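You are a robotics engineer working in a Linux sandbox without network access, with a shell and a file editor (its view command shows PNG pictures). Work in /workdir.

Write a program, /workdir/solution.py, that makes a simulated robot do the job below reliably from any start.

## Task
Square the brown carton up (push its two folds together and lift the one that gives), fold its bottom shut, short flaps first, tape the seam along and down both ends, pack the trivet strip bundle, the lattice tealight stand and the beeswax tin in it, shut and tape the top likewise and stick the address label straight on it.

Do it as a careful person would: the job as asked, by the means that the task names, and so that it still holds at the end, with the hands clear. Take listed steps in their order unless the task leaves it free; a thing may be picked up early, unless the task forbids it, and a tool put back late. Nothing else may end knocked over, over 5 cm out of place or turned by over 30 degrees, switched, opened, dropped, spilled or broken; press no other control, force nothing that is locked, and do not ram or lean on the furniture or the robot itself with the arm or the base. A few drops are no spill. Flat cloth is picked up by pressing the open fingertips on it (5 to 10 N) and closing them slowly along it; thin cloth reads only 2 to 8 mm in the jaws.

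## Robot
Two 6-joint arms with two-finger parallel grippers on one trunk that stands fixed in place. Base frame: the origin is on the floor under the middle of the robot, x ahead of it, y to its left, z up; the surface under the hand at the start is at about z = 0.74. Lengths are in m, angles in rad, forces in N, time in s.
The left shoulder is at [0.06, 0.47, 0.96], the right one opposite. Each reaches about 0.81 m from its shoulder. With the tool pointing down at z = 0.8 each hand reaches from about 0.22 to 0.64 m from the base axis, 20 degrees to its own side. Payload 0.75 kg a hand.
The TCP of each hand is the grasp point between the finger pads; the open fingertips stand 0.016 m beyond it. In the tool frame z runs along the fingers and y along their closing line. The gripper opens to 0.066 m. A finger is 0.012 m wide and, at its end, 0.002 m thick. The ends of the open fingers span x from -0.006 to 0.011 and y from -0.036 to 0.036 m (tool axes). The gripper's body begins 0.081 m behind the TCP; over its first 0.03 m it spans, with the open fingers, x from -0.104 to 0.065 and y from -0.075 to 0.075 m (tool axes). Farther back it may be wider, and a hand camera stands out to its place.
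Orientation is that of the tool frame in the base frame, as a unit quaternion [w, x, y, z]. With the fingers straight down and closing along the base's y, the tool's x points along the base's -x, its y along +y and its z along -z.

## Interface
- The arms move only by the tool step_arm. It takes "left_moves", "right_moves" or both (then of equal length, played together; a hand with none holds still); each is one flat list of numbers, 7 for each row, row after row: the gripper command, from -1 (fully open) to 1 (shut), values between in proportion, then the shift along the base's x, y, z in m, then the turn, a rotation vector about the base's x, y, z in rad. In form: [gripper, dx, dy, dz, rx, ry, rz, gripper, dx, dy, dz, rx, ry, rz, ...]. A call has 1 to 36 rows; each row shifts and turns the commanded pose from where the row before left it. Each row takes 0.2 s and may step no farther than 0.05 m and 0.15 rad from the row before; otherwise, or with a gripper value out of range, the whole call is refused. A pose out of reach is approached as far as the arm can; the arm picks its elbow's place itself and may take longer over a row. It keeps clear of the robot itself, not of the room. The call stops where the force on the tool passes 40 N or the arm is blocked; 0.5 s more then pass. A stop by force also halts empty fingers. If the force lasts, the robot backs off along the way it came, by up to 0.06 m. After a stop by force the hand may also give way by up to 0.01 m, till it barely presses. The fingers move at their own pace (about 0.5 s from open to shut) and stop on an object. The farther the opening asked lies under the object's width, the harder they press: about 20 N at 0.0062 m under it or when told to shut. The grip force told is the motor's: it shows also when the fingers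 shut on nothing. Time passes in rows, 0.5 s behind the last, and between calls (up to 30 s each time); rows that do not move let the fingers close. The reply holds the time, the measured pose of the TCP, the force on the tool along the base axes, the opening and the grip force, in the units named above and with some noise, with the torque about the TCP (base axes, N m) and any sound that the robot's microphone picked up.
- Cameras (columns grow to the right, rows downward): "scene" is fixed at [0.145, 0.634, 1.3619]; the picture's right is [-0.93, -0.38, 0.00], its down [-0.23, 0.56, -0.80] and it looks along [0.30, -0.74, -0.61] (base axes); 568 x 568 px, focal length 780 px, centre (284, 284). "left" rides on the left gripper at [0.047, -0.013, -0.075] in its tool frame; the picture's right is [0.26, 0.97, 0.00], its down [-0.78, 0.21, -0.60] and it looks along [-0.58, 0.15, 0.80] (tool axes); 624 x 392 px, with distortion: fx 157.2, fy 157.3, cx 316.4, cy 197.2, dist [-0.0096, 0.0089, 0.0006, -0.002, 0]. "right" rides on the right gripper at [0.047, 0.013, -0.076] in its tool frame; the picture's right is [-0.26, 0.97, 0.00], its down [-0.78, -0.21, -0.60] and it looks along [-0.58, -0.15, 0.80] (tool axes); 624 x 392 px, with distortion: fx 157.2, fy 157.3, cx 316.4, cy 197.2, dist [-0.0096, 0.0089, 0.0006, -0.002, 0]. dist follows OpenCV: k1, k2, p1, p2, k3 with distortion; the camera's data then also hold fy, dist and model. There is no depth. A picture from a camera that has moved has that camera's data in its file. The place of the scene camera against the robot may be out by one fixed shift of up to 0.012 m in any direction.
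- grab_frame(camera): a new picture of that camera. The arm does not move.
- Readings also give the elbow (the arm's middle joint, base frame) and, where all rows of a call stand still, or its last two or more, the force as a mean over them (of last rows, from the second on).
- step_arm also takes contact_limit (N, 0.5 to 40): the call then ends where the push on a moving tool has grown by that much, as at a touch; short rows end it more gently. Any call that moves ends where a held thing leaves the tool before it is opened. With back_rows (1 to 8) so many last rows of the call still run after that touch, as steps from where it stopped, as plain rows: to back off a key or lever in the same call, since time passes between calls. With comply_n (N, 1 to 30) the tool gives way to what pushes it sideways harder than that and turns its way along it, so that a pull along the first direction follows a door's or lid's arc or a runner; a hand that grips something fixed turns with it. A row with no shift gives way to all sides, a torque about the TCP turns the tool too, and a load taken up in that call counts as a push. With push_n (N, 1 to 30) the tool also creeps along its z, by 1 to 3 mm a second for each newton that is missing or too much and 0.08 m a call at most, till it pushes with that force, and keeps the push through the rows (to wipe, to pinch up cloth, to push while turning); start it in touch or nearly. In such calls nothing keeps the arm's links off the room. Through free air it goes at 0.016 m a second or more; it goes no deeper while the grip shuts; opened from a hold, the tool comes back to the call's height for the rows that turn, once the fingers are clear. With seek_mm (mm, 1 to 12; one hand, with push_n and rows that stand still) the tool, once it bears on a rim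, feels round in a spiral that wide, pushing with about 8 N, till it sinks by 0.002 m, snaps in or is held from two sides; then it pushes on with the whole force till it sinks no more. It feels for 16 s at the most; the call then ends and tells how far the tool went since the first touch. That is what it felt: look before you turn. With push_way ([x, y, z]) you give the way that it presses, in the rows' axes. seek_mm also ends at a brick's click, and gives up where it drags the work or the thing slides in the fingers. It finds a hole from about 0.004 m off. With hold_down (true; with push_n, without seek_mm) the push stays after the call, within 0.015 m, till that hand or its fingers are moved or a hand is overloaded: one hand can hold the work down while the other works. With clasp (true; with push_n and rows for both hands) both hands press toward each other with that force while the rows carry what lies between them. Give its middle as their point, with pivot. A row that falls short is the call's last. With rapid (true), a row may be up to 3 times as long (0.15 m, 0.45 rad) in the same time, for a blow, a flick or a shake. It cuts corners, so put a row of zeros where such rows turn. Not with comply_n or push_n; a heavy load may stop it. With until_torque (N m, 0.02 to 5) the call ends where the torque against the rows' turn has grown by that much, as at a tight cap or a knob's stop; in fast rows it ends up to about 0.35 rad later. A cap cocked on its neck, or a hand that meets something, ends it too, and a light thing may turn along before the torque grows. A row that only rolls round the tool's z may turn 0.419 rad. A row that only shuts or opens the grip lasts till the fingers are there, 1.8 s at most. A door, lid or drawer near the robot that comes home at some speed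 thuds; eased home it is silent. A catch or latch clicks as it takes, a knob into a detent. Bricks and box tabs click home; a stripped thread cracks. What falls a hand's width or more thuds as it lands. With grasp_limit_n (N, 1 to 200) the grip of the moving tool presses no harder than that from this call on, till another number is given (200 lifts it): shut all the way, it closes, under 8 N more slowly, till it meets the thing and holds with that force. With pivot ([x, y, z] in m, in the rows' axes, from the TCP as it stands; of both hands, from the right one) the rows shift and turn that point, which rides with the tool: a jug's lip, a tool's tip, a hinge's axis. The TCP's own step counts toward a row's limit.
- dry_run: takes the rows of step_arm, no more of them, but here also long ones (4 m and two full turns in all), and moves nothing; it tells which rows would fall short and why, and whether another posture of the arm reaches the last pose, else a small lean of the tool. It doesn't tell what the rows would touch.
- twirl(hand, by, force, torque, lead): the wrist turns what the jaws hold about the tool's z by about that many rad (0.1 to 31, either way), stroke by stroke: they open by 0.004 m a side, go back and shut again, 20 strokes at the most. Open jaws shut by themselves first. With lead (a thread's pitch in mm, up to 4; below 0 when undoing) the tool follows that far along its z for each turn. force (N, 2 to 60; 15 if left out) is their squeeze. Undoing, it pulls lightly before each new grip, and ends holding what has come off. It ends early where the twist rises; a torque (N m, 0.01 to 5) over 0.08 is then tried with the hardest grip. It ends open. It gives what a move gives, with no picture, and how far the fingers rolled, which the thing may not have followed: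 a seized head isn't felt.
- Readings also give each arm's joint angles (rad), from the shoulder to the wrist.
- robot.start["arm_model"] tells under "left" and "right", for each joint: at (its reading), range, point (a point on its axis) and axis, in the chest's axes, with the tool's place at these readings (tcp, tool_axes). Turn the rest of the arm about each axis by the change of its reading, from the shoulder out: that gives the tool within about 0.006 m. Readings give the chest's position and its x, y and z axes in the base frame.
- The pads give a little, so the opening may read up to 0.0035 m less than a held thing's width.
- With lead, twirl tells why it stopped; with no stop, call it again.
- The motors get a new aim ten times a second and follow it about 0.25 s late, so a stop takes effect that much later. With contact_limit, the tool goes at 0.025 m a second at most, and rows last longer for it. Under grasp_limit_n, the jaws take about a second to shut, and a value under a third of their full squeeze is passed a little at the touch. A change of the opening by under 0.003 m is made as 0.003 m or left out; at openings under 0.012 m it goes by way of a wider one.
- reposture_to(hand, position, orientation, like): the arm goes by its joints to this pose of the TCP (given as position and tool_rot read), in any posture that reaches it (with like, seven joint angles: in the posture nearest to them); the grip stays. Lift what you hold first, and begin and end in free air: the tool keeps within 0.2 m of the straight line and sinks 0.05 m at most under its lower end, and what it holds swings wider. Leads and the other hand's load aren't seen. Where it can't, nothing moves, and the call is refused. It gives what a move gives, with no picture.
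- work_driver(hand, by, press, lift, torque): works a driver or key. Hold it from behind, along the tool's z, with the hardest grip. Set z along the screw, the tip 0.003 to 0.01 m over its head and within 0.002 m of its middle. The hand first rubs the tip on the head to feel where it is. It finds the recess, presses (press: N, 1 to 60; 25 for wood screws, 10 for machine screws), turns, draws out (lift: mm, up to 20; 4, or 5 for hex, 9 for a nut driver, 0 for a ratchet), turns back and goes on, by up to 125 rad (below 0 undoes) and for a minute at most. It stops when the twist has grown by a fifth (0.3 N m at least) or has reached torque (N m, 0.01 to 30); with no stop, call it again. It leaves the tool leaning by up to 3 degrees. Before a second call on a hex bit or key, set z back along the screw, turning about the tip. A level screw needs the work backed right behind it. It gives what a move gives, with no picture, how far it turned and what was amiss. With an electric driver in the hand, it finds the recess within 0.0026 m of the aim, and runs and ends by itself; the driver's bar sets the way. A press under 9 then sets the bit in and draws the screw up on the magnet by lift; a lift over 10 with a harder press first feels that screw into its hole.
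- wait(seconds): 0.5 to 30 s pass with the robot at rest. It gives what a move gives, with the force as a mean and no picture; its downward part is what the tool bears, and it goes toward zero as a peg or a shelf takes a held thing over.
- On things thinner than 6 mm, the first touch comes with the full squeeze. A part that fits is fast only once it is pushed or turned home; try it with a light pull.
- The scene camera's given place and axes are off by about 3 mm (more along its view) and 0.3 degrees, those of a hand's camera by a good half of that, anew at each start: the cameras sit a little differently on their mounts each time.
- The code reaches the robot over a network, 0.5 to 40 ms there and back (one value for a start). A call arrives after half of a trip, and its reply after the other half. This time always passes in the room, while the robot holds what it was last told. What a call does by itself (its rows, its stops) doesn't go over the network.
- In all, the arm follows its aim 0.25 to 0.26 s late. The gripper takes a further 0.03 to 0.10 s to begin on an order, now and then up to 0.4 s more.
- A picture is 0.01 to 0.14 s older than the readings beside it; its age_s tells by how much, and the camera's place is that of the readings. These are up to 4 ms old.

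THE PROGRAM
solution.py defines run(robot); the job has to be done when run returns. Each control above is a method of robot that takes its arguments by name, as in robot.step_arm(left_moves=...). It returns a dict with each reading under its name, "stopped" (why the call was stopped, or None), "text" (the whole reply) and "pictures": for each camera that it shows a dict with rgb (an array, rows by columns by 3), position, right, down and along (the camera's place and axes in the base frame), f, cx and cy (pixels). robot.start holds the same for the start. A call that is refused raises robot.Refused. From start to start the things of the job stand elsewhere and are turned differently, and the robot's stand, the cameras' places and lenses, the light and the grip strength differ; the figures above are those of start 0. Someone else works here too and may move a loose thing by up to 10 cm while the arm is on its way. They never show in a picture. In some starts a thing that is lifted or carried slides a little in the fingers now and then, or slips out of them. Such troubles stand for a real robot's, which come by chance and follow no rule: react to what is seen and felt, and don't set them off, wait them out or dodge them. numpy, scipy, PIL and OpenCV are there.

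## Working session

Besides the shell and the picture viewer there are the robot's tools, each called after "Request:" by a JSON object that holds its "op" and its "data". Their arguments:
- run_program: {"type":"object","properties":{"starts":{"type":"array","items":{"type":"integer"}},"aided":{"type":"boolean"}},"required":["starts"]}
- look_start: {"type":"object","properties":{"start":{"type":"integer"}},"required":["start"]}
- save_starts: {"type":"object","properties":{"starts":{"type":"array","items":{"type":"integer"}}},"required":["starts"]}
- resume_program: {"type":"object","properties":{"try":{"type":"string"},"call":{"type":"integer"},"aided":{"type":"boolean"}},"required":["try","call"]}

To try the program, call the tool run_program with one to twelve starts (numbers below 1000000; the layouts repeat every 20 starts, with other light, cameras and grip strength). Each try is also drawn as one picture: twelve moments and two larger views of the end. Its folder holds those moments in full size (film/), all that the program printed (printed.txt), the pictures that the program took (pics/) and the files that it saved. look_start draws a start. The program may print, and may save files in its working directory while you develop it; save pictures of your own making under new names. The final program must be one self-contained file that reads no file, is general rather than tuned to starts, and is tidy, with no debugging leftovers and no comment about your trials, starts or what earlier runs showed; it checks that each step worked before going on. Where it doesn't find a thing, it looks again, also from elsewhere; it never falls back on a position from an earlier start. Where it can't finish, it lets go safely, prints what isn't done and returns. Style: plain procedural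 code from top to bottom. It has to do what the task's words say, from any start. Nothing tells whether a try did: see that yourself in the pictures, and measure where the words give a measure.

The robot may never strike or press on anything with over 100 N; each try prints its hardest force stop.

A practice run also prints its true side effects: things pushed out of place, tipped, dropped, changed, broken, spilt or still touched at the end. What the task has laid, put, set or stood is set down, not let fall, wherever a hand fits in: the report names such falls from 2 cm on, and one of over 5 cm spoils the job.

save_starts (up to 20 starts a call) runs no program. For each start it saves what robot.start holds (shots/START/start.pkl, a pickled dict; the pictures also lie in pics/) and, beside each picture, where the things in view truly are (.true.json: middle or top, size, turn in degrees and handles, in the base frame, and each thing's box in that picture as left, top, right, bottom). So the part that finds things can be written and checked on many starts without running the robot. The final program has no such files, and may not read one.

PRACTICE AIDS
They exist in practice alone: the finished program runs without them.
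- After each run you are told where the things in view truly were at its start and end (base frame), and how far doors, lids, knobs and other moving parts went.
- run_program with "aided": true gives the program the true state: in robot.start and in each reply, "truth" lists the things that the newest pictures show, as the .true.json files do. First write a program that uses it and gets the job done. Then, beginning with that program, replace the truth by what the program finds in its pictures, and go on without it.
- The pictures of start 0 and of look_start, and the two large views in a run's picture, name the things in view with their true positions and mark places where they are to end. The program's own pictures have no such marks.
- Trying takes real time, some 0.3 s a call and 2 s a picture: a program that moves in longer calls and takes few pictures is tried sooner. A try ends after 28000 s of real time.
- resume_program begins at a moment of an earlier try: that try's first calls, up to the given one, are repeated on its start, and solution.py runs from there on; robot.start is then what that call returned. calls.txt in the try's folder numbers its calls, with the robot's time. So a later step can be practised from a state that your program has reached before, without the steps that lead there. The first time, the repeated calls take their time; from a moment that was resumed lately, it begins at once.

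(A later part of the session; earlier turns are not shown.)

```bash
cd /workdir && dev/p
```

```text
/workdir/runs/034_start2
before n=90 t=66 [ 0.346 -0.121  0.861] yaw -86 Z [ 0.  0. -1.] th 82  
   LIMIT left [0.266 0.045 0.958] [-1.12  0.04  2.13 -3.1  -0.09 -0.07]
   SHORT 92 left hand ou n: row 6 (row 6: the arm can't take that pose from this posture; short by 0.008 m and 0.052 rad)
    l [0.272 0.048 0.956] e [0. 0. 0.] [0. 0. 0.] F [ 0. -0. -1.] gap 0.0496 q [-1.1  0.   2.2 -1.4  0.1 -1.7]
    r [ 0.428 -0.287  0.958] e [-14.  -4.  -4.] [ 5.  2. -5.] F [-8. -1. -0.] gap 0.0496 q [0.1 0.4 1.6 0.8 1.5 1. ]
   LIMIT left [0.272 0.035 0.958] [-1.12  0.08  2.09  0.07  0.1  -3.25]
   LIMIT left [0.272 0.028 0.959] [-1.14  0.09  2.05  0.25  0.15 -3.44]
   LIMIT left [0.272 0.021 0.96 ] [-1.16  0.11  2.01  0.33  0.21 -3.54]
   LIMIT left [0.272 0.014 0.961] [-1.17  0.13  1.96  0.37  0.26 -3.6 ]
   LIMIT left [0.271 0.007 0.962] [-1.19  0.16  1.91  0.39  0.31 -3.64]
   SHORT 93 left hand ou n: row 1 (row 1: the arm can't take that pose from this posture; short by 0.008 m and 0.017 rad)
0.02 n=94 t=70 [ 0.346 -0.121  0.861] yaw -86 Z [-0. -0. -1.] th 82  
   LIMIT left [0.274 0.03  0.96 ] [-1.12  0.09  2.07  0.07  0.11 -3.24]
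   LIMIT left [0.275 0.022 0.961] [-1.14  0.11  2.02  0.23  0.16 -3.42]
   LIMIT left [0.275 0.015 0.961] [-1.15  0.13  1.97  0.31  0.22 -3.52]
   LIMIT left [0.276 0.007 0.961] [-1.17  0.16  1.93  0.35  0.27 -3.57]
   LIMIT left [ 0.277 -0.001  0.962] [-1.18  0.18  1.87  0.37  0.32 -3.61]
   SHORT 95 left hand ou n: row 1 (row 1: the arm can't take that pose from this posture; short by 0.009 m and 0.017 rad)
0.01 n=96 t=71 [ 0.346 -0.121  0.861] yaw -86 Z [-0. -0. -1.] th 82  
   LIMIT left [0.276 0.028 0.963] [-1.12  0.09  2.06  0.01  0.1  -3.18]
   LIMIT left [0.277 0.02  0.962] [-1.13  0.11  2.02  0.18  0.15 -3.36]
   LIMIT left [0.278 0.013 0.962] [-1.14  0.14  1.97  0.26  0.19 -3.46]
   LIMIT left [0.279 0.005 0.962] [-1.16  0.16  1.93  0.31  0.24 -3.52]
   LIMIT left [ 0.281 -0.002  0.962] [-1.17  0.19  1.88  0.33  0.29 -3.56]
   LIMIT left [ 0.282 -0.01   0.962] [-1.18  0.21  1.83  0.35  0.33 -3.59]
   SHORT 97 left hand ou n: row 1 (row 1: the arm can't take that pose from this posture; short by 0.009 m and 0.017 rad)
0 n=98 t=72 [ 0.346 -0.121  0.861] yaw -86 Z [-0. -0. -1.] th 82  
   LIMIT left [0.275 0.026 0.964] [-1.12  0.09  2.06 -0.    0.1  -3.17]
   LIMIT left [0.276 0.018 0.963] [-1.13  0.12  2.02  0.16  0.14 -3.35]
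   LIMIT left [0.277 0.011 0.963] [-1.15  0.14  1.98  0.24  0.18 -3.44]
   LIMIT left [0.279 0.004 0.962] [-1.16  0.16  1.93  0.29  0.22 -3.51]
   LIMIT left [ 0.28  -0.004  0.962] [-1.17  0.19  1.89  0.32  0.26 -3.55]
   LIMIT left [ 0.281 -0.011  0.962] [-1.18  0.21  1.85  0.34  0.3  -3.57]
   LIMIT left [ 0.282 -0.018  0.961] [-1.19  0.24  1.8   0.35  0.35 -3.6 ]
   SHORT 99 left hand ou n: row 3 (row 3: joint 6 at its end (1 is at the shoulder); short by 0.008 m and 0.035 rad)
10 n=100 t=73 [ 0.346 -0.12   0.861] yaw -86 Z [-0.  0. -1.] th 82  
    l [0.274 0.023 0.961] e [0. 0. 0.] [0. 0. 0.] F [-2.  7. -1.] gap 0.0496 q [-1.1  0.1  2.  -0.1  0.1 -3. ]
    r [ 0.422 -0.273  0.955] e [ 12. -50.  -6.] [ 4.  2. -4.] F [-2. -1. -0.] gap 0.0496 q [0.1 0.4 1.6 0.8 1.5 1. ]
   LIMIT left [0.276 0.016 0.961] [-1.13  0.12  2.01  0.05  0.14 -3.23]
   LIMIT left [0.277 0.009 0.961] [-1.14  0.15  1.97  0.17  0.17 -3.36]
   LIMIT left [0.278 0.002 0.96 ] [-1.15  0.17  1.93  0.24  0.2  -3.45]
   LIMIT left [ 0.279 -0.005  0.96 ] [-1.17  0.19  1.89  0.29  0.24 -3.51]
   LIMIT left [ 0.28  -0.012  0.96 ] [-1.18  0.22  1.85  0.32  0.28 -3.55]
   LIMIT left [ 0.281 -0.02   0.959] [-1.19  0.24  1.81  0.35  0.31 -3.58]
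   LIMIT left [ 0.282 -0.027  0.959] [-1.2   0.26  1.77  0.36  0.35 -3.61]
   SHORT 101 left hand ou n: row 2 (row 2: joint 6 at its end (1 is at the shoulder); short by 0.008 m and 0.035 rad)
20 n=102 t=74 [ 0.346 -0.12   0.861] yaw -86 Z [-0.  0. -1.] th 82  
    l [0.276 0.015 0.959] e [0. 0. 0.] [0. 0. 0.] F [-2.  7. -0.] gap 0.0496 q [-1.1  0.1  2.  -0.1  0.1 -3. ]
    r [ 0.422 -0.27   0.955] e [ 11. -56.  -4.] [ 4.  2. -3.] F [-5. -2.  0.] gap 0.0496 q [0.1 0.4 1.6 0.8 1.5 1. ]
   LIMIT left [0.277 0.008 0.959] [-1.14  0.15  1.97  0.04  0.16 -3.23]
   LIMIT left [0.278 0.001 0.958] [-1.15  0.17  1.94  0.15  0.19 -3.35]
   LIMIT left [ 0.279 -0.006  0.958] [-1.16  0.2   1.9   0.23  0.22 -3.44]
   LIMIT left [ 0.28  -0.013  0.957] [-1.17  0.22  1.86  0.28  0.25 -3.5 ]
   LIMIT left [ 0.281 -0.021  0.956] [-1.18  0.24  1.82  0.32  0.29 -3.55]
   LIMIT left [ 0.282 -0.028  0.956] [-1.19  0.27  1.78  0.35  0.32 -3.59]
   LIMIT left [ 0.283 -0.035  0.955] [-1.2   0.29  1.74  0.38  0.35 -3.62]
   SHORT 103 left hand ou n: row 2 (row 2: joint 6 at its end (1 is at the shoulder); short by 0.009 m and 0.035 rad)
30 n=104 t=76 [ 0.346 -0.122  0.861] yaw -86 Z [-0. -0. -1.] th 82  
    l [0.276 0.006 0.956] e [0. 0. 0.] [0. 0. 0.] F [-4.  6.  0.] gap 0.0496 q [-1.1  0.2  2.  -0.1  0.2 -3.1]
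    r [ 0.422 -0.267  0.955] e [ 12. -61.  -0.] [ 5.  2. -3.] F [-5. -2.  1.] gap 0.0496 q [0.2 0.4 1.6 0.8 1.5 1. ]
   LIMIT left [ 0.277 -0.001  0.955] [-1.14  0.18  1.93  0.01  0.18 -3.2 ]
   LIMIT left [ 0.278 -0.008  0.954] [-1.15  0.21  1.9   0.12  0.21 -3.33]
   LIMIT left [ 0.279 -0.016  0.952] [-1.17  0.23  1.86  0.21  0.23 -3.42]
   LIMIT left [ 0.28  -0.023  0.951] [-1.18  0.26  1.83  0.28  0.26 -3.5 ]
   LIMIT left [ 0.281 -0.03   0.95 ] [-1.19  0.28  1.79  0.33  0.29 -3.56]
   LIMIT left [ 0.282 -0.038  0.949] [-1.2   0.31  1.75  0.37  0.32 -3.61]
   LIMIT left [ 0.283 -0.045  0.947] [-1.21  0.33  1.71  0.4   0.35 -3.65]
   SHORT 105 left hand ou n: row 2 (row 2: joint 6 at its end (1 is at the shoulder); short by 0.009 m and 0.035 rad)
45 n=106 t=76 [ 0.345 -0.127  0.861] yaw -84 Z [ 0. -0. -1.] th 82  
    l [ 0.278 -0.003  0.952] e [0. 0. 0.] [0. 0. 0.] F [-2.  8. -0.] gap 0.0496 q [-1.1  0.2  1.9 -0.1  0.2 -3. ]
    r [ 0.422 -0.264  0.954] e [ 12. -68.   7.] [ 5.  2. -3.] F [-5. -2.  1.] gap 0.0496 q [0.2 0.4 1.6 0.8 1.5 1. ]
   LIMIT left [ 0.279 -0.01   0.949] [-1.14  0.22  1.9   0.    0.19 -3.2 ]
   LIMIT left [ 0.279 -0.017  0.947] [-1.16  0.24  1.87  0.12  0.21 -3.33]
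   LIMIT left [ 0.28  -0.024  0.945] [-1.17  0.27  1.83  0.22  0.23 -3.44]
   LIMIT left [ 0.281 -0.032  0.943] [-1.18  0.29  1.8   0.29  0.25 -3.52]
   LIMIT left [ 0.282 -0.039  0.941] [-1.19  0.32  1.76  0.35  0.28 -3.59]
   LIMIT left [ 0.282 -0.046  0.939] [-1.21  0.34  1.73  0.39  0.31 -3.64]
   LIMIT left [ 0.283 -0.053  0.937] [-1.22  0.37  1.69  0.43  0.34 -3.69]
   SHORT 107 left hand ou n: row 2 (row 2: joint 6 at its end (1 is at the shoulder); short by 0.008 m and 0.035 rad)
60 n=108 t=77 [ 0.347 -0.133  0.861] yaw -83 Z [ 0.  0. -1.] th 82  
    l [ 0.279 -0.012  0.948] e [0. 0. 0.] [0. 0. 0.] F [-3.  9.  0.] gap 0.0496 q [-1.1  0.2  1.9 -0.1  0.2 -3. ]
    r [ 0.423 -0.262  0.952] e [ 14. -74.  15.] [ 5.  2. -4.] F [-2. -1.  2.] gap 0.0496 q [0.2 0.4 1.6 0.8 1.5 1. ]
   LIMIT left [ 0.279 -0.018  0.945] [-1.15  0.25  1.86 -0.02  0.21 -3.18]
   LIMIT left [ 0.28  -0.025  0.942] [-1.16  0.27  1.83  0.1   0.22 -3.31]
   LIMIT left [ 0.281 -0.031  0.938] [-1.17  0.3   1.81  0.2   0.23 -3.42]
   LIMIT left [ 0.281 -0.038  0.935] [-1.19  0.32  1.78  0.29  0.25 -3.52]
   LIMIT left [ 0.282 -0.045  0.932] [-1.2   0.35  1.75  0.36  0.27 -3.6 ]
   LIMIT left [ 0.283 -0.051  0.928] [-1.21  0.38  1.71  0.42  0.29 -3.67]
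   LIMIT left [ 0.283 -0.058  0.925] [-1.22  0.4   1.68  0.47  0.32 -3.73]
   SHORT 109 left hand ou n: row 2 (row 2: joint 6 at its end (1 is at the shoulder); short by 0.008 m and 0.035 rad)
75 n=110 t=78 [ 0.351 -0.139  0.861] yaw -81 Z [-0.  0. -1.] th 82  
    l [ 0.279 -0.022  0.943] e [0. 0. 0.] [0. 0. 0.] F [-4.  8.  1.] gap 0.0496 q [-1.1  0.3  1.9 -0.1  0.2 -3.1]
    r [ 0.422 -0.26   0.948] e [ 13. -77.  23.] [ 4.  2. -4.] F [ 1. -1.  4.] gap 0.0496 q [0.2 0.4 1.6 0.8 1.5 1. ]
   LIMIT left [ 0.28  -0.027  0.938] [-1.15  0.28  1.83 -0.02  0.21 -3.18]
   LIMIT left [ 0.28  -0.032  0.934] [-1.16  0.31  1.81  0.1   0.22 -3.31]
   LIMIT left [ 0.281 -0.038  0.93 ] [-1.18  0.33  1.79  0.2   0.22 -3.43]
   LIMIT left [ 0.281 -0.043  0.925] [-1.19  0.35  1.76  0.3   0.24 -3.54]
   LIMIT left [ 0.282 -0.049  0.921] [-1.2   0.38  1.74  0.39  0.25 -3.63]
   LIMIT left [ 0.283 -0.054  0.916] [-1.21  0.4   1.71  0.46  0.27 -3.71]
   LIMIT left [ 0.283 -0.06   0.912] [-1.22  0.43  1.69  0.52  0.29 -3.78]
   SHORT 111 left hand ou n: row 2 (row 2: joint 6 at its end (1 is at the shoulder); short by 0.008 m and 0.035 rad)
90 n=112 t=79 [ 0.353 -0.144  0.861] yaw -80 Z [-0.  0. -1.] th 83  
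    l [ 0.28  -0.028  0.936] e [0. 0. 0.] [0. 0. 0.] F [-3.  8.  2.] gap 0.0496 q [-1.1  0.3  1.8 -0.1  0.2 -3.1]
    r [ 0.422 -0.26   0.944] e [ 13. -78.  32.] [ 4.  2. -4.] F [ 1. -1.  4.] gap 0.0496 q [0.2 0.4 1.6 0.8 1.5 1. ]
MARK ninety call 112 t 79.2
   LIMIT left [ 0.281 -0.034  0.934] [-1.16  0.31  1.8   0.04  0.22 -3.25]
   LIMIT left [ 0.281 -0.04   0.931] [-1.18  0.33  1.77  0.19  0.24 -3.41]
   LIMIT left [ 0.282 -0.046  0.929] [-1.19  0.36  1.74  0.3   0.26 -3.54]
   LIMIT left [ 0.283 -0.052  0.927] [-1.21  0.38  1.71  0.39  0.29 -3.64]
   LIMIT left [ 0.283 -0.058  0.925] [-1.22  0.4   1.68  0.47  0.32 -3.73]
   SHORT 113 left hand ou n: row 1 (row 1: joint 6 at its end (1 is at the shoulder); short by 0.007 m and 0.017 rad)
   LIMIT left [ 0.282 -0.038  0.936] [-1.17  0.32  1.78  0.13  0.24 -3.35]
   LIMIT left [ 0.282 -0.045  0.936] [-1.19  0.34  1.73  0.31  0.28 -3.55]
   LIMIT left [ 0.283 -0.053  0.937] [-1.22  0.37  1.69  0.43  0.34 -3.69]
   SHORT 114 left hand ou n: row 1 (row 1: joint 6 at its end (1 is at the shoulder); short by 0.009 m and 0.035 rad)
   LIMIT left [ 0.282 -0.037  0.938] [-1.17  0.31  1.78  0.1   0.25 -3.33]
   LIMIT left [ 0.282 -0.041  0.943] [-1.19  0.32  1.74  0.28  0.3  -3.52]
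   LIMIT left [ 0.283 -0.045  0.947] [-1.21  0.33  1.71  0.4   0.35 -3.65]
   SHORT 115 left hand ou n: row 1 (row 1: joint 6 at its end (1 is at the shoulder); short by 0.007 m and 0.035 rad)
   LIMIT left [ 0.281 -0.034  0.941] [-1.16  0.3   1.79  0.09  0.25 -3.31]
   LIMIT left [ 0.282 -0.034  0.948] [-1.18  0.3   1.76  0.26  0.3  -3.49]
   LIMIT left [ 0.283 -0.035  0.955] [-1.2   0.29  1.74  0.38  0.35 -3.62]
   SHORT 116 left hand ou n: row 1 (row 1: joint 6 at its end (1 is at the shoulder); short by 0.012 m and 0.035 rad)
rel n=117 t=82 [ 0.352 -0.151  0.861] yaw -81 Z [-0.  0. -1.] th 83  
   LIMIT left [ 0.278 -0.028  0.937] [-1.15  0.29  1.82 -0.05  0.23 -3.16]
   LIMIT left [ 0.275 -0.022  0.94 ] [-1.16  0.26  1.85  0.04  0.23 -3.26]
   LIMIT left [ 0.271 -0.016  0.943] [-1.17  0.24  1.87  0.13  0.24 -3.36]
   LIMIT left [ 0.268 -0.009  0.946] [-1.18  0.22  1.89  0.22  0.25 -3.45]
   LIMIT left [ 0.265 -0.003  0.95 ] [-1.19  0.19  1.91  0.29  0.26 -3.54]
   LIMIT left [0.262 0.003 0.953] [-1.2   0.17  1.93  0.37  0.27 -3.61]
   LIMIT left [0.259 0.01  0.956] [-1.21  0.15  1.95  0.43  0.29 -3.69]
   LIMIT left [0.256 0.016 0.959] [-1.22  0.12  1.97  0.49  0.3  -3.75]
   SHORT 118 left hand ou n: row 2 (row 2: joint 6 at its end (1 is at the shoulder); short by 0.008 m and 0.035 rad)
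rel n=119 t=83 [ 0.352 -0.151  0.861] yaw -81 Z [-0. -0. -1.] th 83  
MARK short call 119 t 83.2
```

```bash
cd /workdir && cat dev/lib2.py
```

```text
import numpy as np, cv2, pickle, os
from scipy.spatial.transform import Rotation as Rot
np.set_printoptions(precision=4, suppress=True, linewidth=170)
HANDS=('left','right')
def q2R(q): return Rot.from_quat([q[1],q[2],q[3],q[0]]).as_matrix()
def R2q(R):
    x,y,z,w=Rot.from_matrix(R).as_quat(); return [float(w),float(x),float(y),float(z)]
def rv(v): return cv2.Rodrigues(np.asarray(v,float))[0]
def lg(R): return Rot.from_matrix(R).as_rotvec()
def Rx(a): return rv([np.radians(a),0,0])
def Ry(a): return rv([0,np.radians(a),0])
def Rz(a): return rv([0,0,np.radians(a)])
def V(*a): return np.array(a,float)
def unit(v): return np.asarray(v,float)/np.linalg.norm(v)
def frame(z,x):
    z=unit(z); y=unit(np.cross(z,x)); return np.column_stack([np.cross(y,z),y,z])
DOWN=np.diag([-1.,1.,-1.])
SH={'left':V(.06,.47,.96),'right':V(.06,-.47,.96)}
SG={'left':V(-1,1,1,-1,1,-1),'right':V(1,1,1,1,1,1)}
LO=V(-3.054,-1.815,0.035,-3.054,-1.8326,-3.054); HI=V(3.054,1.2217,3.1066,3.054,2.199,3.054)
def chain(h,q):
    R=np.eye(3); p=SH[h].copy(); P=[];A=[]
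    for a,ax,off in zip(q,(2,1,1,2,1,2),((0,0,0),(.0595,0,.3),(0,0,.2),(0,0,.1),(0,0,.1),(0,0,.1))):
        P.append(p);A.append(R[:,ax]); R=R@rv(np.eye(3)[ax]*a); p=p+R@off
    return p,R,np.array(P),np.array(A)
def fk(h,q): return chain(h,q)[:2]
def jac(h,q):
    p,R,P,A=chain(h,q); return np.vstack([np.cross(A,p-P).T,A.T])
def ik(h,p,R,near):
    w=p-0.2*R[:,2]-SH[h]; q1=np.arctan2(w[1],w[0]); r=np.hypot(w[0],w[1]); d=np.hypot(r,w[2])
    l1=np.hypot(.0595,.3); b=np.arctan2(.0595,.3); c=(d*d-l1*l1-.09)/(.6*l1)
    if abs(c)>1: return None
    e=np.arccos(c); q2=np.arctan2(r,w[2])-np.arctan2(.3*np.sin(e),l1+.3*np.cos(e))-b; q3=e+b
    M=(rv([0,0,q1])@rv([0,q2+q3,0])).T@R
    best=None
    for s in (1,-1):
        q=V(q1,q2,q3,np.arctan2(s*M[1,2],s*M[0,2]),s*np.arccos(np.clip(M[2,2],-1,1)),np.arctan2(s*M[2,1],-s*M[2,0]))
        q=near+(q-near+np.pi)%(2*np.pi)-np.pi
        if best is None or np.abs(q-near).sum()<np.abs(best-near).sum(): best=q
    return best
X,Y,Z=np.eye(3); O=np.zeros(3)
KP=V(80,160,160,50,80,20); FR=V(.006,.0095,.008,.004,.003,.005)
S={}; LOG=[]; RB=[None]
def joints(h): return S[h]['q'] if RB[0] is None else np.array(S['r'][h+'_joint angles'])[[0,1,3,4,5,6]]*SG[h]
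def meas(h):
    if RB[0] is None: return S[h]['p'],S[h]['R']
    r=S['r']; return np.array(r[h+'_position']),q2R(r[h+'_tool_rot'])
def mq(h):
    q=joints(h); p,R=meas(h); pf,Rf=fk(h,q); J=jac(h,q)[:3]
    return q+J.T@np.linalg.solve(J@J.T+1e-3*np.eye(3),p-pf)
def init(robot,state=None):
    RB[0]=robot
    if state: S.update(state); return
    r=robot.start; S['r']={k:v for k,v in r.items() if k not in('pictures','truth')}; S['n']=0
    for h in HANDS:
        p,R=meas(h); S[h]={'p':p,'R':R,'g':-1.0,'F':O,'q':joints(h),'cmd':(p,R),'s':np.zeros(6),'bias':V(0,-.016,-.008,0,0,0)}
def snap():
    with open('states.pkl','ab') as f: pickle.dump(S,f)
def restore(robot,run,n):
    import glob
    with open(glob.glob(f'/workdir/runs/{run:03d}_*')[0]+'/states.pkl','rb') as f:
        while True:
            try: s=pickle.load(f)
            except EOFError: break
            if s['n']==n: got=s
    init(robot,got)
def call(name,**kw):
    if RB[0] is None:
        S['n']+=1; return {'text':'','stopped':None,'dry':1,'pictures':{'scene':0,'left':0,'right':0}}
    S['n']+=1
    r=getattr(RB[0],name)(**kw)
    if 'left_position' in r: S['r']={k:v for k,v in r.items() if k not in('pictures','truth')}
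    snap()
    return r
def mark(name):
    if RB[0] is not None: snap()
    print('MARK',name,'call',S['n'],'t',S['r']['time_s'])
def quiet():
    if RB[0] is None: return
    snap(); pickle.dump(LOG,open('log.pkl','wb')); print('.\n'*3+' '*3000)
def pic(cam='scene'):
    r=call('grab_frame',camera=cam); S['truth']=r.get('truth'); return r['pictures'][cam]
def tip(p,R): return np.array(p)-0.016*R[:,2]
def blend(a,b,t): return a[0]+t*(b[0]-a[0]),rv(t*lg(b[1]@a[1].T))@a[1]
def send(seq,**kw):
    """seq: hand -> list of (p,R,g) commanded poses"""
    rows={h:[] for h in seq}; last={h:S[h]['cmd'] for h in seq}
    for i in range(len(next(iter(seq.values())))):
        n=int(max(max(np.linalg.norm(v[i][0]-last[h][0])/0.049,np.linalg.norm(lg(v[i][1]@last[h][1].T))/0.148) for h,v in seq.items()))+1
        for h,v in seq.items():
            rows[h]+=[(*blend(last[h],v[i],(k+1)/n),v[i][2]) for k in range(n)]; last[h]=v[i]
    for i in range(0,len(next(iter(rows.values()))),36):
        args={}
        for h,v in rows.items():
            w=[S[h]['cmd']]+v[i:i+36]; S[h]['cmd']=w[-1][:2]
            args[h+'_moves']=[float(x) for a,b in zip(w,w[1:]) for x in (b[2],*(b[0]-a[0]),*lg(b[1]@a[1].T))]
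        r=call('step_arm',**args,**kw)
        for l in r['text'].split('\n'):
            if 'out of reach' in l:
                print('   SHORT',S['n'],l[:12],l[55:200]); h=l.split()[0]
                if h in seq and not r['stopped']:
                    a=S[h]; q=mq(h); a.update(q=q,cmd=fk(h,q+a['bias']),s=np.zeros(6)); a['p'],a['R']=meas(h)
        if r['stopped']:
            print('   STOP',S['n'],r['stopped'][:90],'|',r['text'][-60:])
            for h in seq:
                p,R=meas(h); S[h].update(p=p,R=R,q=joints(h),cmd=(p,R),F=O,s=np.zeros(6))
            break
    return r
def play(paths,free=True,**kw):
    """paths: hand -> list of (p,R,g,F) wanted poses"""
    n=max(len(v) for v in paths.values()); seq={}; q0={h:mq(h) for h in paths}
    for h,v in paths.items():
        a=S[h]; seq[h]=[]
        for p,R,g,F in list(v)+[v[-1]]*(n-len(v)):
            q=ik(h,p,R,a['q'])
            if q is None: raise ValueError(f'{h} out of reach {p} {R[:,2]}')
            if q[4]*a['q'][4]<0 or (q<LO).any() or (q>HI).any(): print('   LIMIT',h,p.round(3),q.round(2))
            a['s']=np.clip(a['s']+(q-a['q'])/0.002,-1,1); a.update(p=p,R=R,g=g,F=F,q=q)
            a['qc']=q+a['bias']+FR*a['s']+jac(h,q)[:3].T@F/KP
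            seq[h].append((*fk(h,a['qc']),g))
    r=send(seq,**kw)
    for h in paths:
        a=S[h]; q=mq(h); LOG.append((h,a['q'],q,q0[h],a['s'],a['bias'],a['F'],free))
        if free and not r['stopped'] and not a['F'].any():
            a['bias']=a['bias']+0.5*np.clip(a['q']-q,-.02,.02)*(np.abs(q-q0[h])>0.004)
    return r
def go(left=None,right=None,step=0.04,turn=0.13,still=0,**kw):
    d={}; n=1
    for h,t in zip(HANDS,(left,right)):
        if t is None: continue
        a=S[h]; t=list(t)+[None]*4
        d[h]=(a['p'] if t[0] is None else np.array(t[0],float),a['R'] if t[1] is None else t[1],a['g'] if t[2] is None else t[2],O if t[3] is None else np.array(t[3],float))
        n=max(n,int(np.ceil(np.linalg.norm(d[h][0]-a['p'])/step)),int(np.ceil(np.linalg.norm(lg(d[h][1]@a['R'].T))/turn)),int(np.ceil(np.linalg.norm(d[h][3]-a['F'])/5)))
    ts=[min(i/n,1) for i in range(1,n+1+still)]
    return play({h:[(*blend((S[h]['p'],S[h]['R']),e,t),e[2],S[h]['F']+t*(e[3]-S[h]['F'])) for t in ts] for h,e in d.items()},**kw)
def settle(*hs,tol=0.001,n=3,mask=(1,1,1)):
    for i in range(n):
        seq={}
        for h in hs:
            a=S[h]; e=(a['p']-meas(h)[0])*mask
            if np.abs(e).max()<tol: continue
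            J=jac(h,a['q'])[:3,:3]; d=np.r_[J.T@np.linalg.solve(J@J.T+1e-3*np.eye(3),e),0,0,0]; on=np.abs(d)>0.001
            s=np.where(on,np.sign(d),a['s']); a['qc']=a['qc']+on*d+0.85*FR*(s-a['s']); a['bias']=a['bias']+on*d-0.15*FR*(s-a['s']); a['s']=s
            seq[h]=[(*fk(h,a['qc']),a['g'])]
        if not seq: break
        send(seq)
def rep(h,p,R,like=None):
    a=S[h]; q=ik(h,np.array(p),R,a['q'] if like is None else np.array(like,float)); w=q*SG[h]
    a.update(p=np.array(p,float),R=R,cmd=(np.array(p,float),R),s=np.sign(q-a['q']),q=q,qc=q,F=O)
    return call('reposture_to',hand=h,position=[float(x) for x in p],orientation=R2q(R),like=[float(x) for x in (*w[:2],0,*w[2:])])
def sh(*hs,tag=''):
    for h in hs or HANDS:
        if RB[0] is None: print('  ',tag,h[0],S[h]['p'].round(3),'q',S[h]['q'].round(1)); continue
        r=S['r']; p,R=meas(h)
        print('  ',tag,h[0],p.round(3),'e',((p-S[h]['p'])*1000).round(0),np.degrees(lg(R@S[h]['R'].T)).round(0),'F',np.round(r[h+'_force']),'gap',r[h+'_finger_gap'],'q',joints(h).round(1))
def lookat(h,target,campos,up):
    d=unit(np.array(target)-campos); R=frame(d,up)@Ry(8); return np.array(campos)-R@V(0.047,-0.013 if h=='left' else 0.013,-0.075),R
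def gun(T):
    g=T.get('red tape gun')
    if not g: return print('   no gun')
    p,R=meas('right'); print('   gun',g['centre'],g['yaw'],g['tilt'],'h',g['handles'][0],'in tool: h',(R.T@(np.array(g['handles'][0])-p)).round(3),'c',(R.T@(np.array(g['centre'])-p)).round(3))
```

```bash
cd /workdir && cat dev/box.py dev/st.py solution.py; cat dev/dry dev/p; ls dev runs
```

```text
from lib2 import *
LEN,WID,TH,FLAP=0.21,0.14,0.0035,0.0705
WALLS=('front','right','back','left'); HALF={'front':.0505,'back':.0505,'left':.047,'right':.047}
X,Y,Z=np.eye(3)
def corners(th):
    w=WID*V(np.cos(np.radians(th)),-np.sin(np.radians(th)),0); l=LEN*X
    return np.array([-l-w,l-w,l+w,-l+w])/2
def parts(th,ang):
    c=corners(th); o={}
    for i,n in enumerate(WALLS):
        a,b=c[i],c[(i+1)%4]; d=unit(b-a); out=np.cross(Z,d); m=(a+b)/2+out*TH/2
        o[n+' wall']={'centre':m}
        if i: o[n+' wall']['pivot']=a
        for e,s in (('top',1),('bottom',-1)):
            k=f'{n} {e} flap'; f=np.radians(ang.get(k,0)); p=m+s*HALF[n]*Z; dr=s*Z*np.cos(f)-out*np.sin(f)
            o[k]={'pivot':p,'centre':p+dr*FLAP/2,'axis':np.cross(s*Z,-out)}
    return o
def state(T,tag=None):
    ang={k[13:]:t['now'] for k,t in T.items() if 'now' in t}
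    th=[ang[k] if k!='back wall' else 180-ang[k] for k in ang if 'wall' in k]; th=np.mean(th) if th else S.get('th',90); S['th']=th
    M=parts(th,ang); a=[];b=[]
    for k,m in M.items():
        t=T.get('brown carton '+k if k!='front wall' else 'brown carton')
        if not t: continue
        for f in ('centre','pivot'):
            if f in m and f in t: a.append(m[f]); b.append(t[f])
        if 'axis' in m: a.append(m['pivot']+0.05*m['axis']); b.append(np.array(t['pivot'])+0.05*np.array(t['axis']))
    a,b=np.array(a),np.array(b); R=Rot.align_vectors(b-b.mean(0),a-a.mean(0))[0].as_matrix(); p=b.mean(0)-R@a.mean(0)
    err=np.abs(a@R.T+p-b).max()
    if tag is not None: print(tag,'n=%d t=%.0f'%(S['n'],S['r']['time_s']),p.round(3),'yaw %.0f'%np.degrees(np.arctan2(R[1,0],R[0,0])),'Z',R[:,2].round(2),'th %.0f'%th,' '.join('%s=%d'%(k[0]+k.split()[1][0],v) for k,v in sorted(ang.items()) if 'flap' in k and abs(v)>=1.5),'ERR %.3f'%err if err>0.003 else '')
    return p,R,th,ang
def see(tag=None,cams=('scene',)):
    T={}
    if RB[0] is None: return state(S['T'],tag)
    for c in list(cams)+[c for c in ('scene','right','left') if c not in cams]:
        if c not in cams and sum('flap' in k for k in T)>=2 and any('wall' in k for k in T): break
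        pic(c); T.update({t['name']:t for t in S['truth']})
    S['T']=T
    return state(T,tag)
from box import *
def begin():
    rep('left',V(0.3,0.15,1.0),DOWN); rep('right',V(0.33,-0.35,1.0),DOWN)
def square():
    p,R,th,_=see('flat'); c=corners(th)@R.T+p; A,C=c[0]*[1,1,0],c[2]*[1,1,0]; u=unit(C-A); v=np.cross(Z,u)
    def tool(t): return rv(np.radians(t)*v)@frame(-Z,-v)
    RL,RR=tool(-38),tool(38)
    go(left=(tip(A-0.02*u+0.82*Z,RL),RL,1),right=(tip(C+0.025*u+0.82*Z,RR),RR,1)); sh()
    go(left=(tip(A-0.01*u+0.752*Z,RL),),right=(tip(C+0.015*u+0.752*Z,RR),),step=0.02); sh()
    go(left=(tip(A-0.01*u+0.732*Z,RL),),right=(tip(C+0.015*u+0.732*Z,RR),),step=0.005,free=False); sh()
    zl,zr=meas('left')[0][2],meas('right')[0][2]
    pl=S['left']['p'].copy(); pl[2]=zl; pr=S['right']['p'].copy(); pr[2]=zr+0.0065
    go(left=(pl+0.002*Z,),right=(pr,)); sh()
    pl=pl+0.006*u; pr=pr-0.014*u
    go(left=(pl,),right=(pr,),step=0.005); sh(); settle('left','right',tol=0.0007,mask=(.3,.3,1)); sh(); print(zl,zr,meas('left')[0][2]-zl,meas('right')[0][2]-zr)
    pr=pr-0.008*u
    go(left=(pl,None,None,2*u),right=(pr,None,None,-2*u),step=0.003); print(meas('left')[0][2]-zl,meas('right')[0][2]-zr)
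    go(left=(pl,None,None,10*u),right=(pr,None,None,-10*u)); print(meas('left')[0][2]-zl,meas('right')[0][2]-zr)
    for F in (12,17,22):
        go(left=(pl,None,None,F*u),right=(pr+0.012*Z,None,None,-F*u),step=0.004,still=2); sh(tag=F)
        th=see('lift')[2]
        if th>4: break
    mark('cracked')
    pl,_=meas('left'); pr,_=meas('right'); a0=np.radians(th)
    def arc(a): a=np.radians(a); return pr+0.14*((np.cos(a)-np.cos(a0))*u+(np.sin(a)-np.sin(a0))*Z)
    for a,F in ((12,10),(20,7),(35,5),(50,4),(65,3),(80,3)):
        if a<=th: continue
        w=unit(arc(a)-pl)
        go(left=(pl,RL,None,F*w-4*Z),right=(arc(a),RR,None,-F*w),step=0.008); sh()
        see(a)
    mark('eighty')
    go(right=(arc(88),RR,None,-1*u-3*Z),step=0.008); see(88)
    go(left=(pl-0.03*u+0.03*Z,)); go(left=(pl-0.12*u+0.2*Z,)); see('away')
    for a in (100,115,125,135):
        go(right=(arc(a),RR,None,-1*u-3*Z),step=0.008); sh('right'); see(a)
    for a in (120,105,90,75):
        go(right=(arc(a)+0.015*Z,),step=0.012,free=False)
    go(right=(S['right']['p']+0.05*u+0.05*Z,),step=0.02); see('rel')
    mark('square')
def grip(w): return 1-2*w/0.066
def onwall(c,n,w,al):
    """open fingertips at c on a wall with inward normal n, the tool leaning toward w by al deg, camera on the side of w"""
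    a=np.radians(al); R=frame(np.cos(a)*n-np.sin(a)*w,np.sin(a)*n+np.cos(a)*w)
    return c-R@V(np.clip(0.0025+al*0.001,-0.006,0.011),0,0.016),R
def side(h,c,u,psi,al,back=0,off=0):
    """camera-down reference; off shifts along the finger line"""
    n=-u if h=='left' else u; Q=rv(np.radians(psi)*u)
    return onwall(c-n*(0.1085+back)+off*Q@np.cross(Z,u),n,-Q@Z,-al)
def stand(to=(0.33,-0.15),zc=0.86,F=7):
    p,R,th,_=see('before'); u=unit(R[:,0]*[1,1,0]); u=u*np.sign(u[1]); sg={'left':-1,'right':1}; g=grip(0.05); off=0.022
    p=p+u*0.0735/np.tan(np.radians(th)); p[2]=0.8135; back={h:0 for h in HANDS}
    def at(c,u,psi,al,F=0,b=0,**kw): return go(*[side(h,c,u,psi,al,b+back[h],off)+(g,F*sg[h]*u) for h in HANDS],**kw)
    for h in HANDS: rep(h,*side(h,p+0.12*Z,u,90,0,0.05,off),like=(*S[h]['q'][:3],*((-2,1,1.5) if h=='left' else (1.5,1,-2))))
    at(p+0.1*Z,u,90,0,b=0.045); at(p,u,90,0,b=0.04); mark('beside')
    for b in (0.02,0.01,0.0,-0.005,-0.01): at(p,u,90,0,b=b,step=0.005,free=False); sh(); q=see(b); print('      X',q[1][:,0])
    for h in HANDS: back[h]=b-(meas(h)[0]-S[h]['p'])@u*sg[h]
    print(back); at(p,u,90,0,F); sh(); see('clasped')
    up=V(p[0],p[1],0.9); at(up,u,90,0,F,step=0.02); sh(); see('up')
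    paths={h:[] for h in HANDS}; end=V(to[0],to[1],0.9)
    for t in np.linspace(0,1,16)[1:]:
        ut=unit(u+t*(Y-u))
        for h in HANDS: paths[h].append(side(h,up+t*(end-up),ut,90+90*t,-20*t,back[h],off)+(g,F*ut*sg[h]))
    play(paths); sh(); see('turned')
    c=V(to[0],to[1],zc)
    at(c,Y,180,-20,F,step=0.01); sh(); see('down')
    at(c,Y,180,-20,b=0.03,step=0.01,free=False); see('free')
    mark('stood')
def hinge(st,name):
    """middle of a flap's hinge, its outward normal and the way along which it stands open"""
    p,R,th,ang=st; m=parts(th,{})['%s %s flap'%name]; up=R@unit(m['centre']-m['pivot']); return p+R@m['pivot'],np.cross(up,R@m['axis']),up
import sys; sys.path.insert(0,'/workdir/dev')
from st import *
def run(robot):
    restore(robot,33,89)
    p,R,th,_=see('before'); d0=corners(th)[2]; d1=corners(90)[2]
    R=R@rv([0,0,np.arctan2(d0[1],d0[0])-np.arctan2(d1[1],d1[0])])
    def pose(h,a,back=0,r=0.05,lean=45,skew=30,gap=0.05):
        s=1 if h=='left' else -1; u=s*R[:,0]; v=-s*R[:,1]; k=np.radians(skew); d=u*np.cos(k)+v*np.sin(k); a=np.radians(a)
        m=p-0.1085*u-0.0735*v+0.047*Z+r*(np.sin(a)*u+np.cos(a)*Z)+gap/2*(v*np.cos(k)+u*np.sin(k))-back*d
        return onwall(m,d,Z,90-lean)+(grip(gap),)
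    go(*[(S[h]['p']+0.1*Z+0.03*Y*s,) for h,s in zip(HANDS,(1,-1))])
    go(*[pose(h,0,0.06) for h in HANDS]); sh()
    for b in (0.02,0.01,0): go(*[pose(h,0,b) for h in HANDS],step=0.008,free=False); see(b)
    for a in (10,20,30,45,60,75,90):
        go(*[pose(h,a) for h in HANDS],step=0.008,free=False); see(a); sh()
    mark('ninety')
    for a in (75,60,45,30): go(*[pose(h,a) for h in HANDS],step=0.008,free=False)
    see('rel'); go(*[pose(h,20,0.05) for h in HANDS],step=0.008,free=False); see('rel')
    mark('short')
    quiet()
#!/bin/bash
cd /tmp && python3 -c "
import sys; sys.path.insert(0,'/workdir')
import solution; solution.run(None)" | cut -c1-${1:-170}
#!/bin/bash
# print the last run's printed.txt
d=$(ls -d /workdir/runs/* | tail -1); echo $d; grep -v '^[ .]*$' $d/printed.txt | cut -c1-${1:-200}
dev:
__pycache__
box.py
dry
fric.py
kin.py
lib0.py
lib1.py
lib2.py
maps.py
mont.py
ov.py
p
plot.py
st.py
top.py
truth.py

runs:
002_start0
003_start9
004_start9
005_start9
006_start9
007_start8
008_start8
009_start8
010_start8
011_start8
012_start0
013_start0
014_start0
015_start0
016_start0
017_start0
018_start0
019_start2
020_start2
021_start2
022_start2
023_start2
024_start2
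025_start2
026_start2
027_start2
028_start2
029_start2
030_start2
031_start2
032_start2
033_start2
034_start2
```

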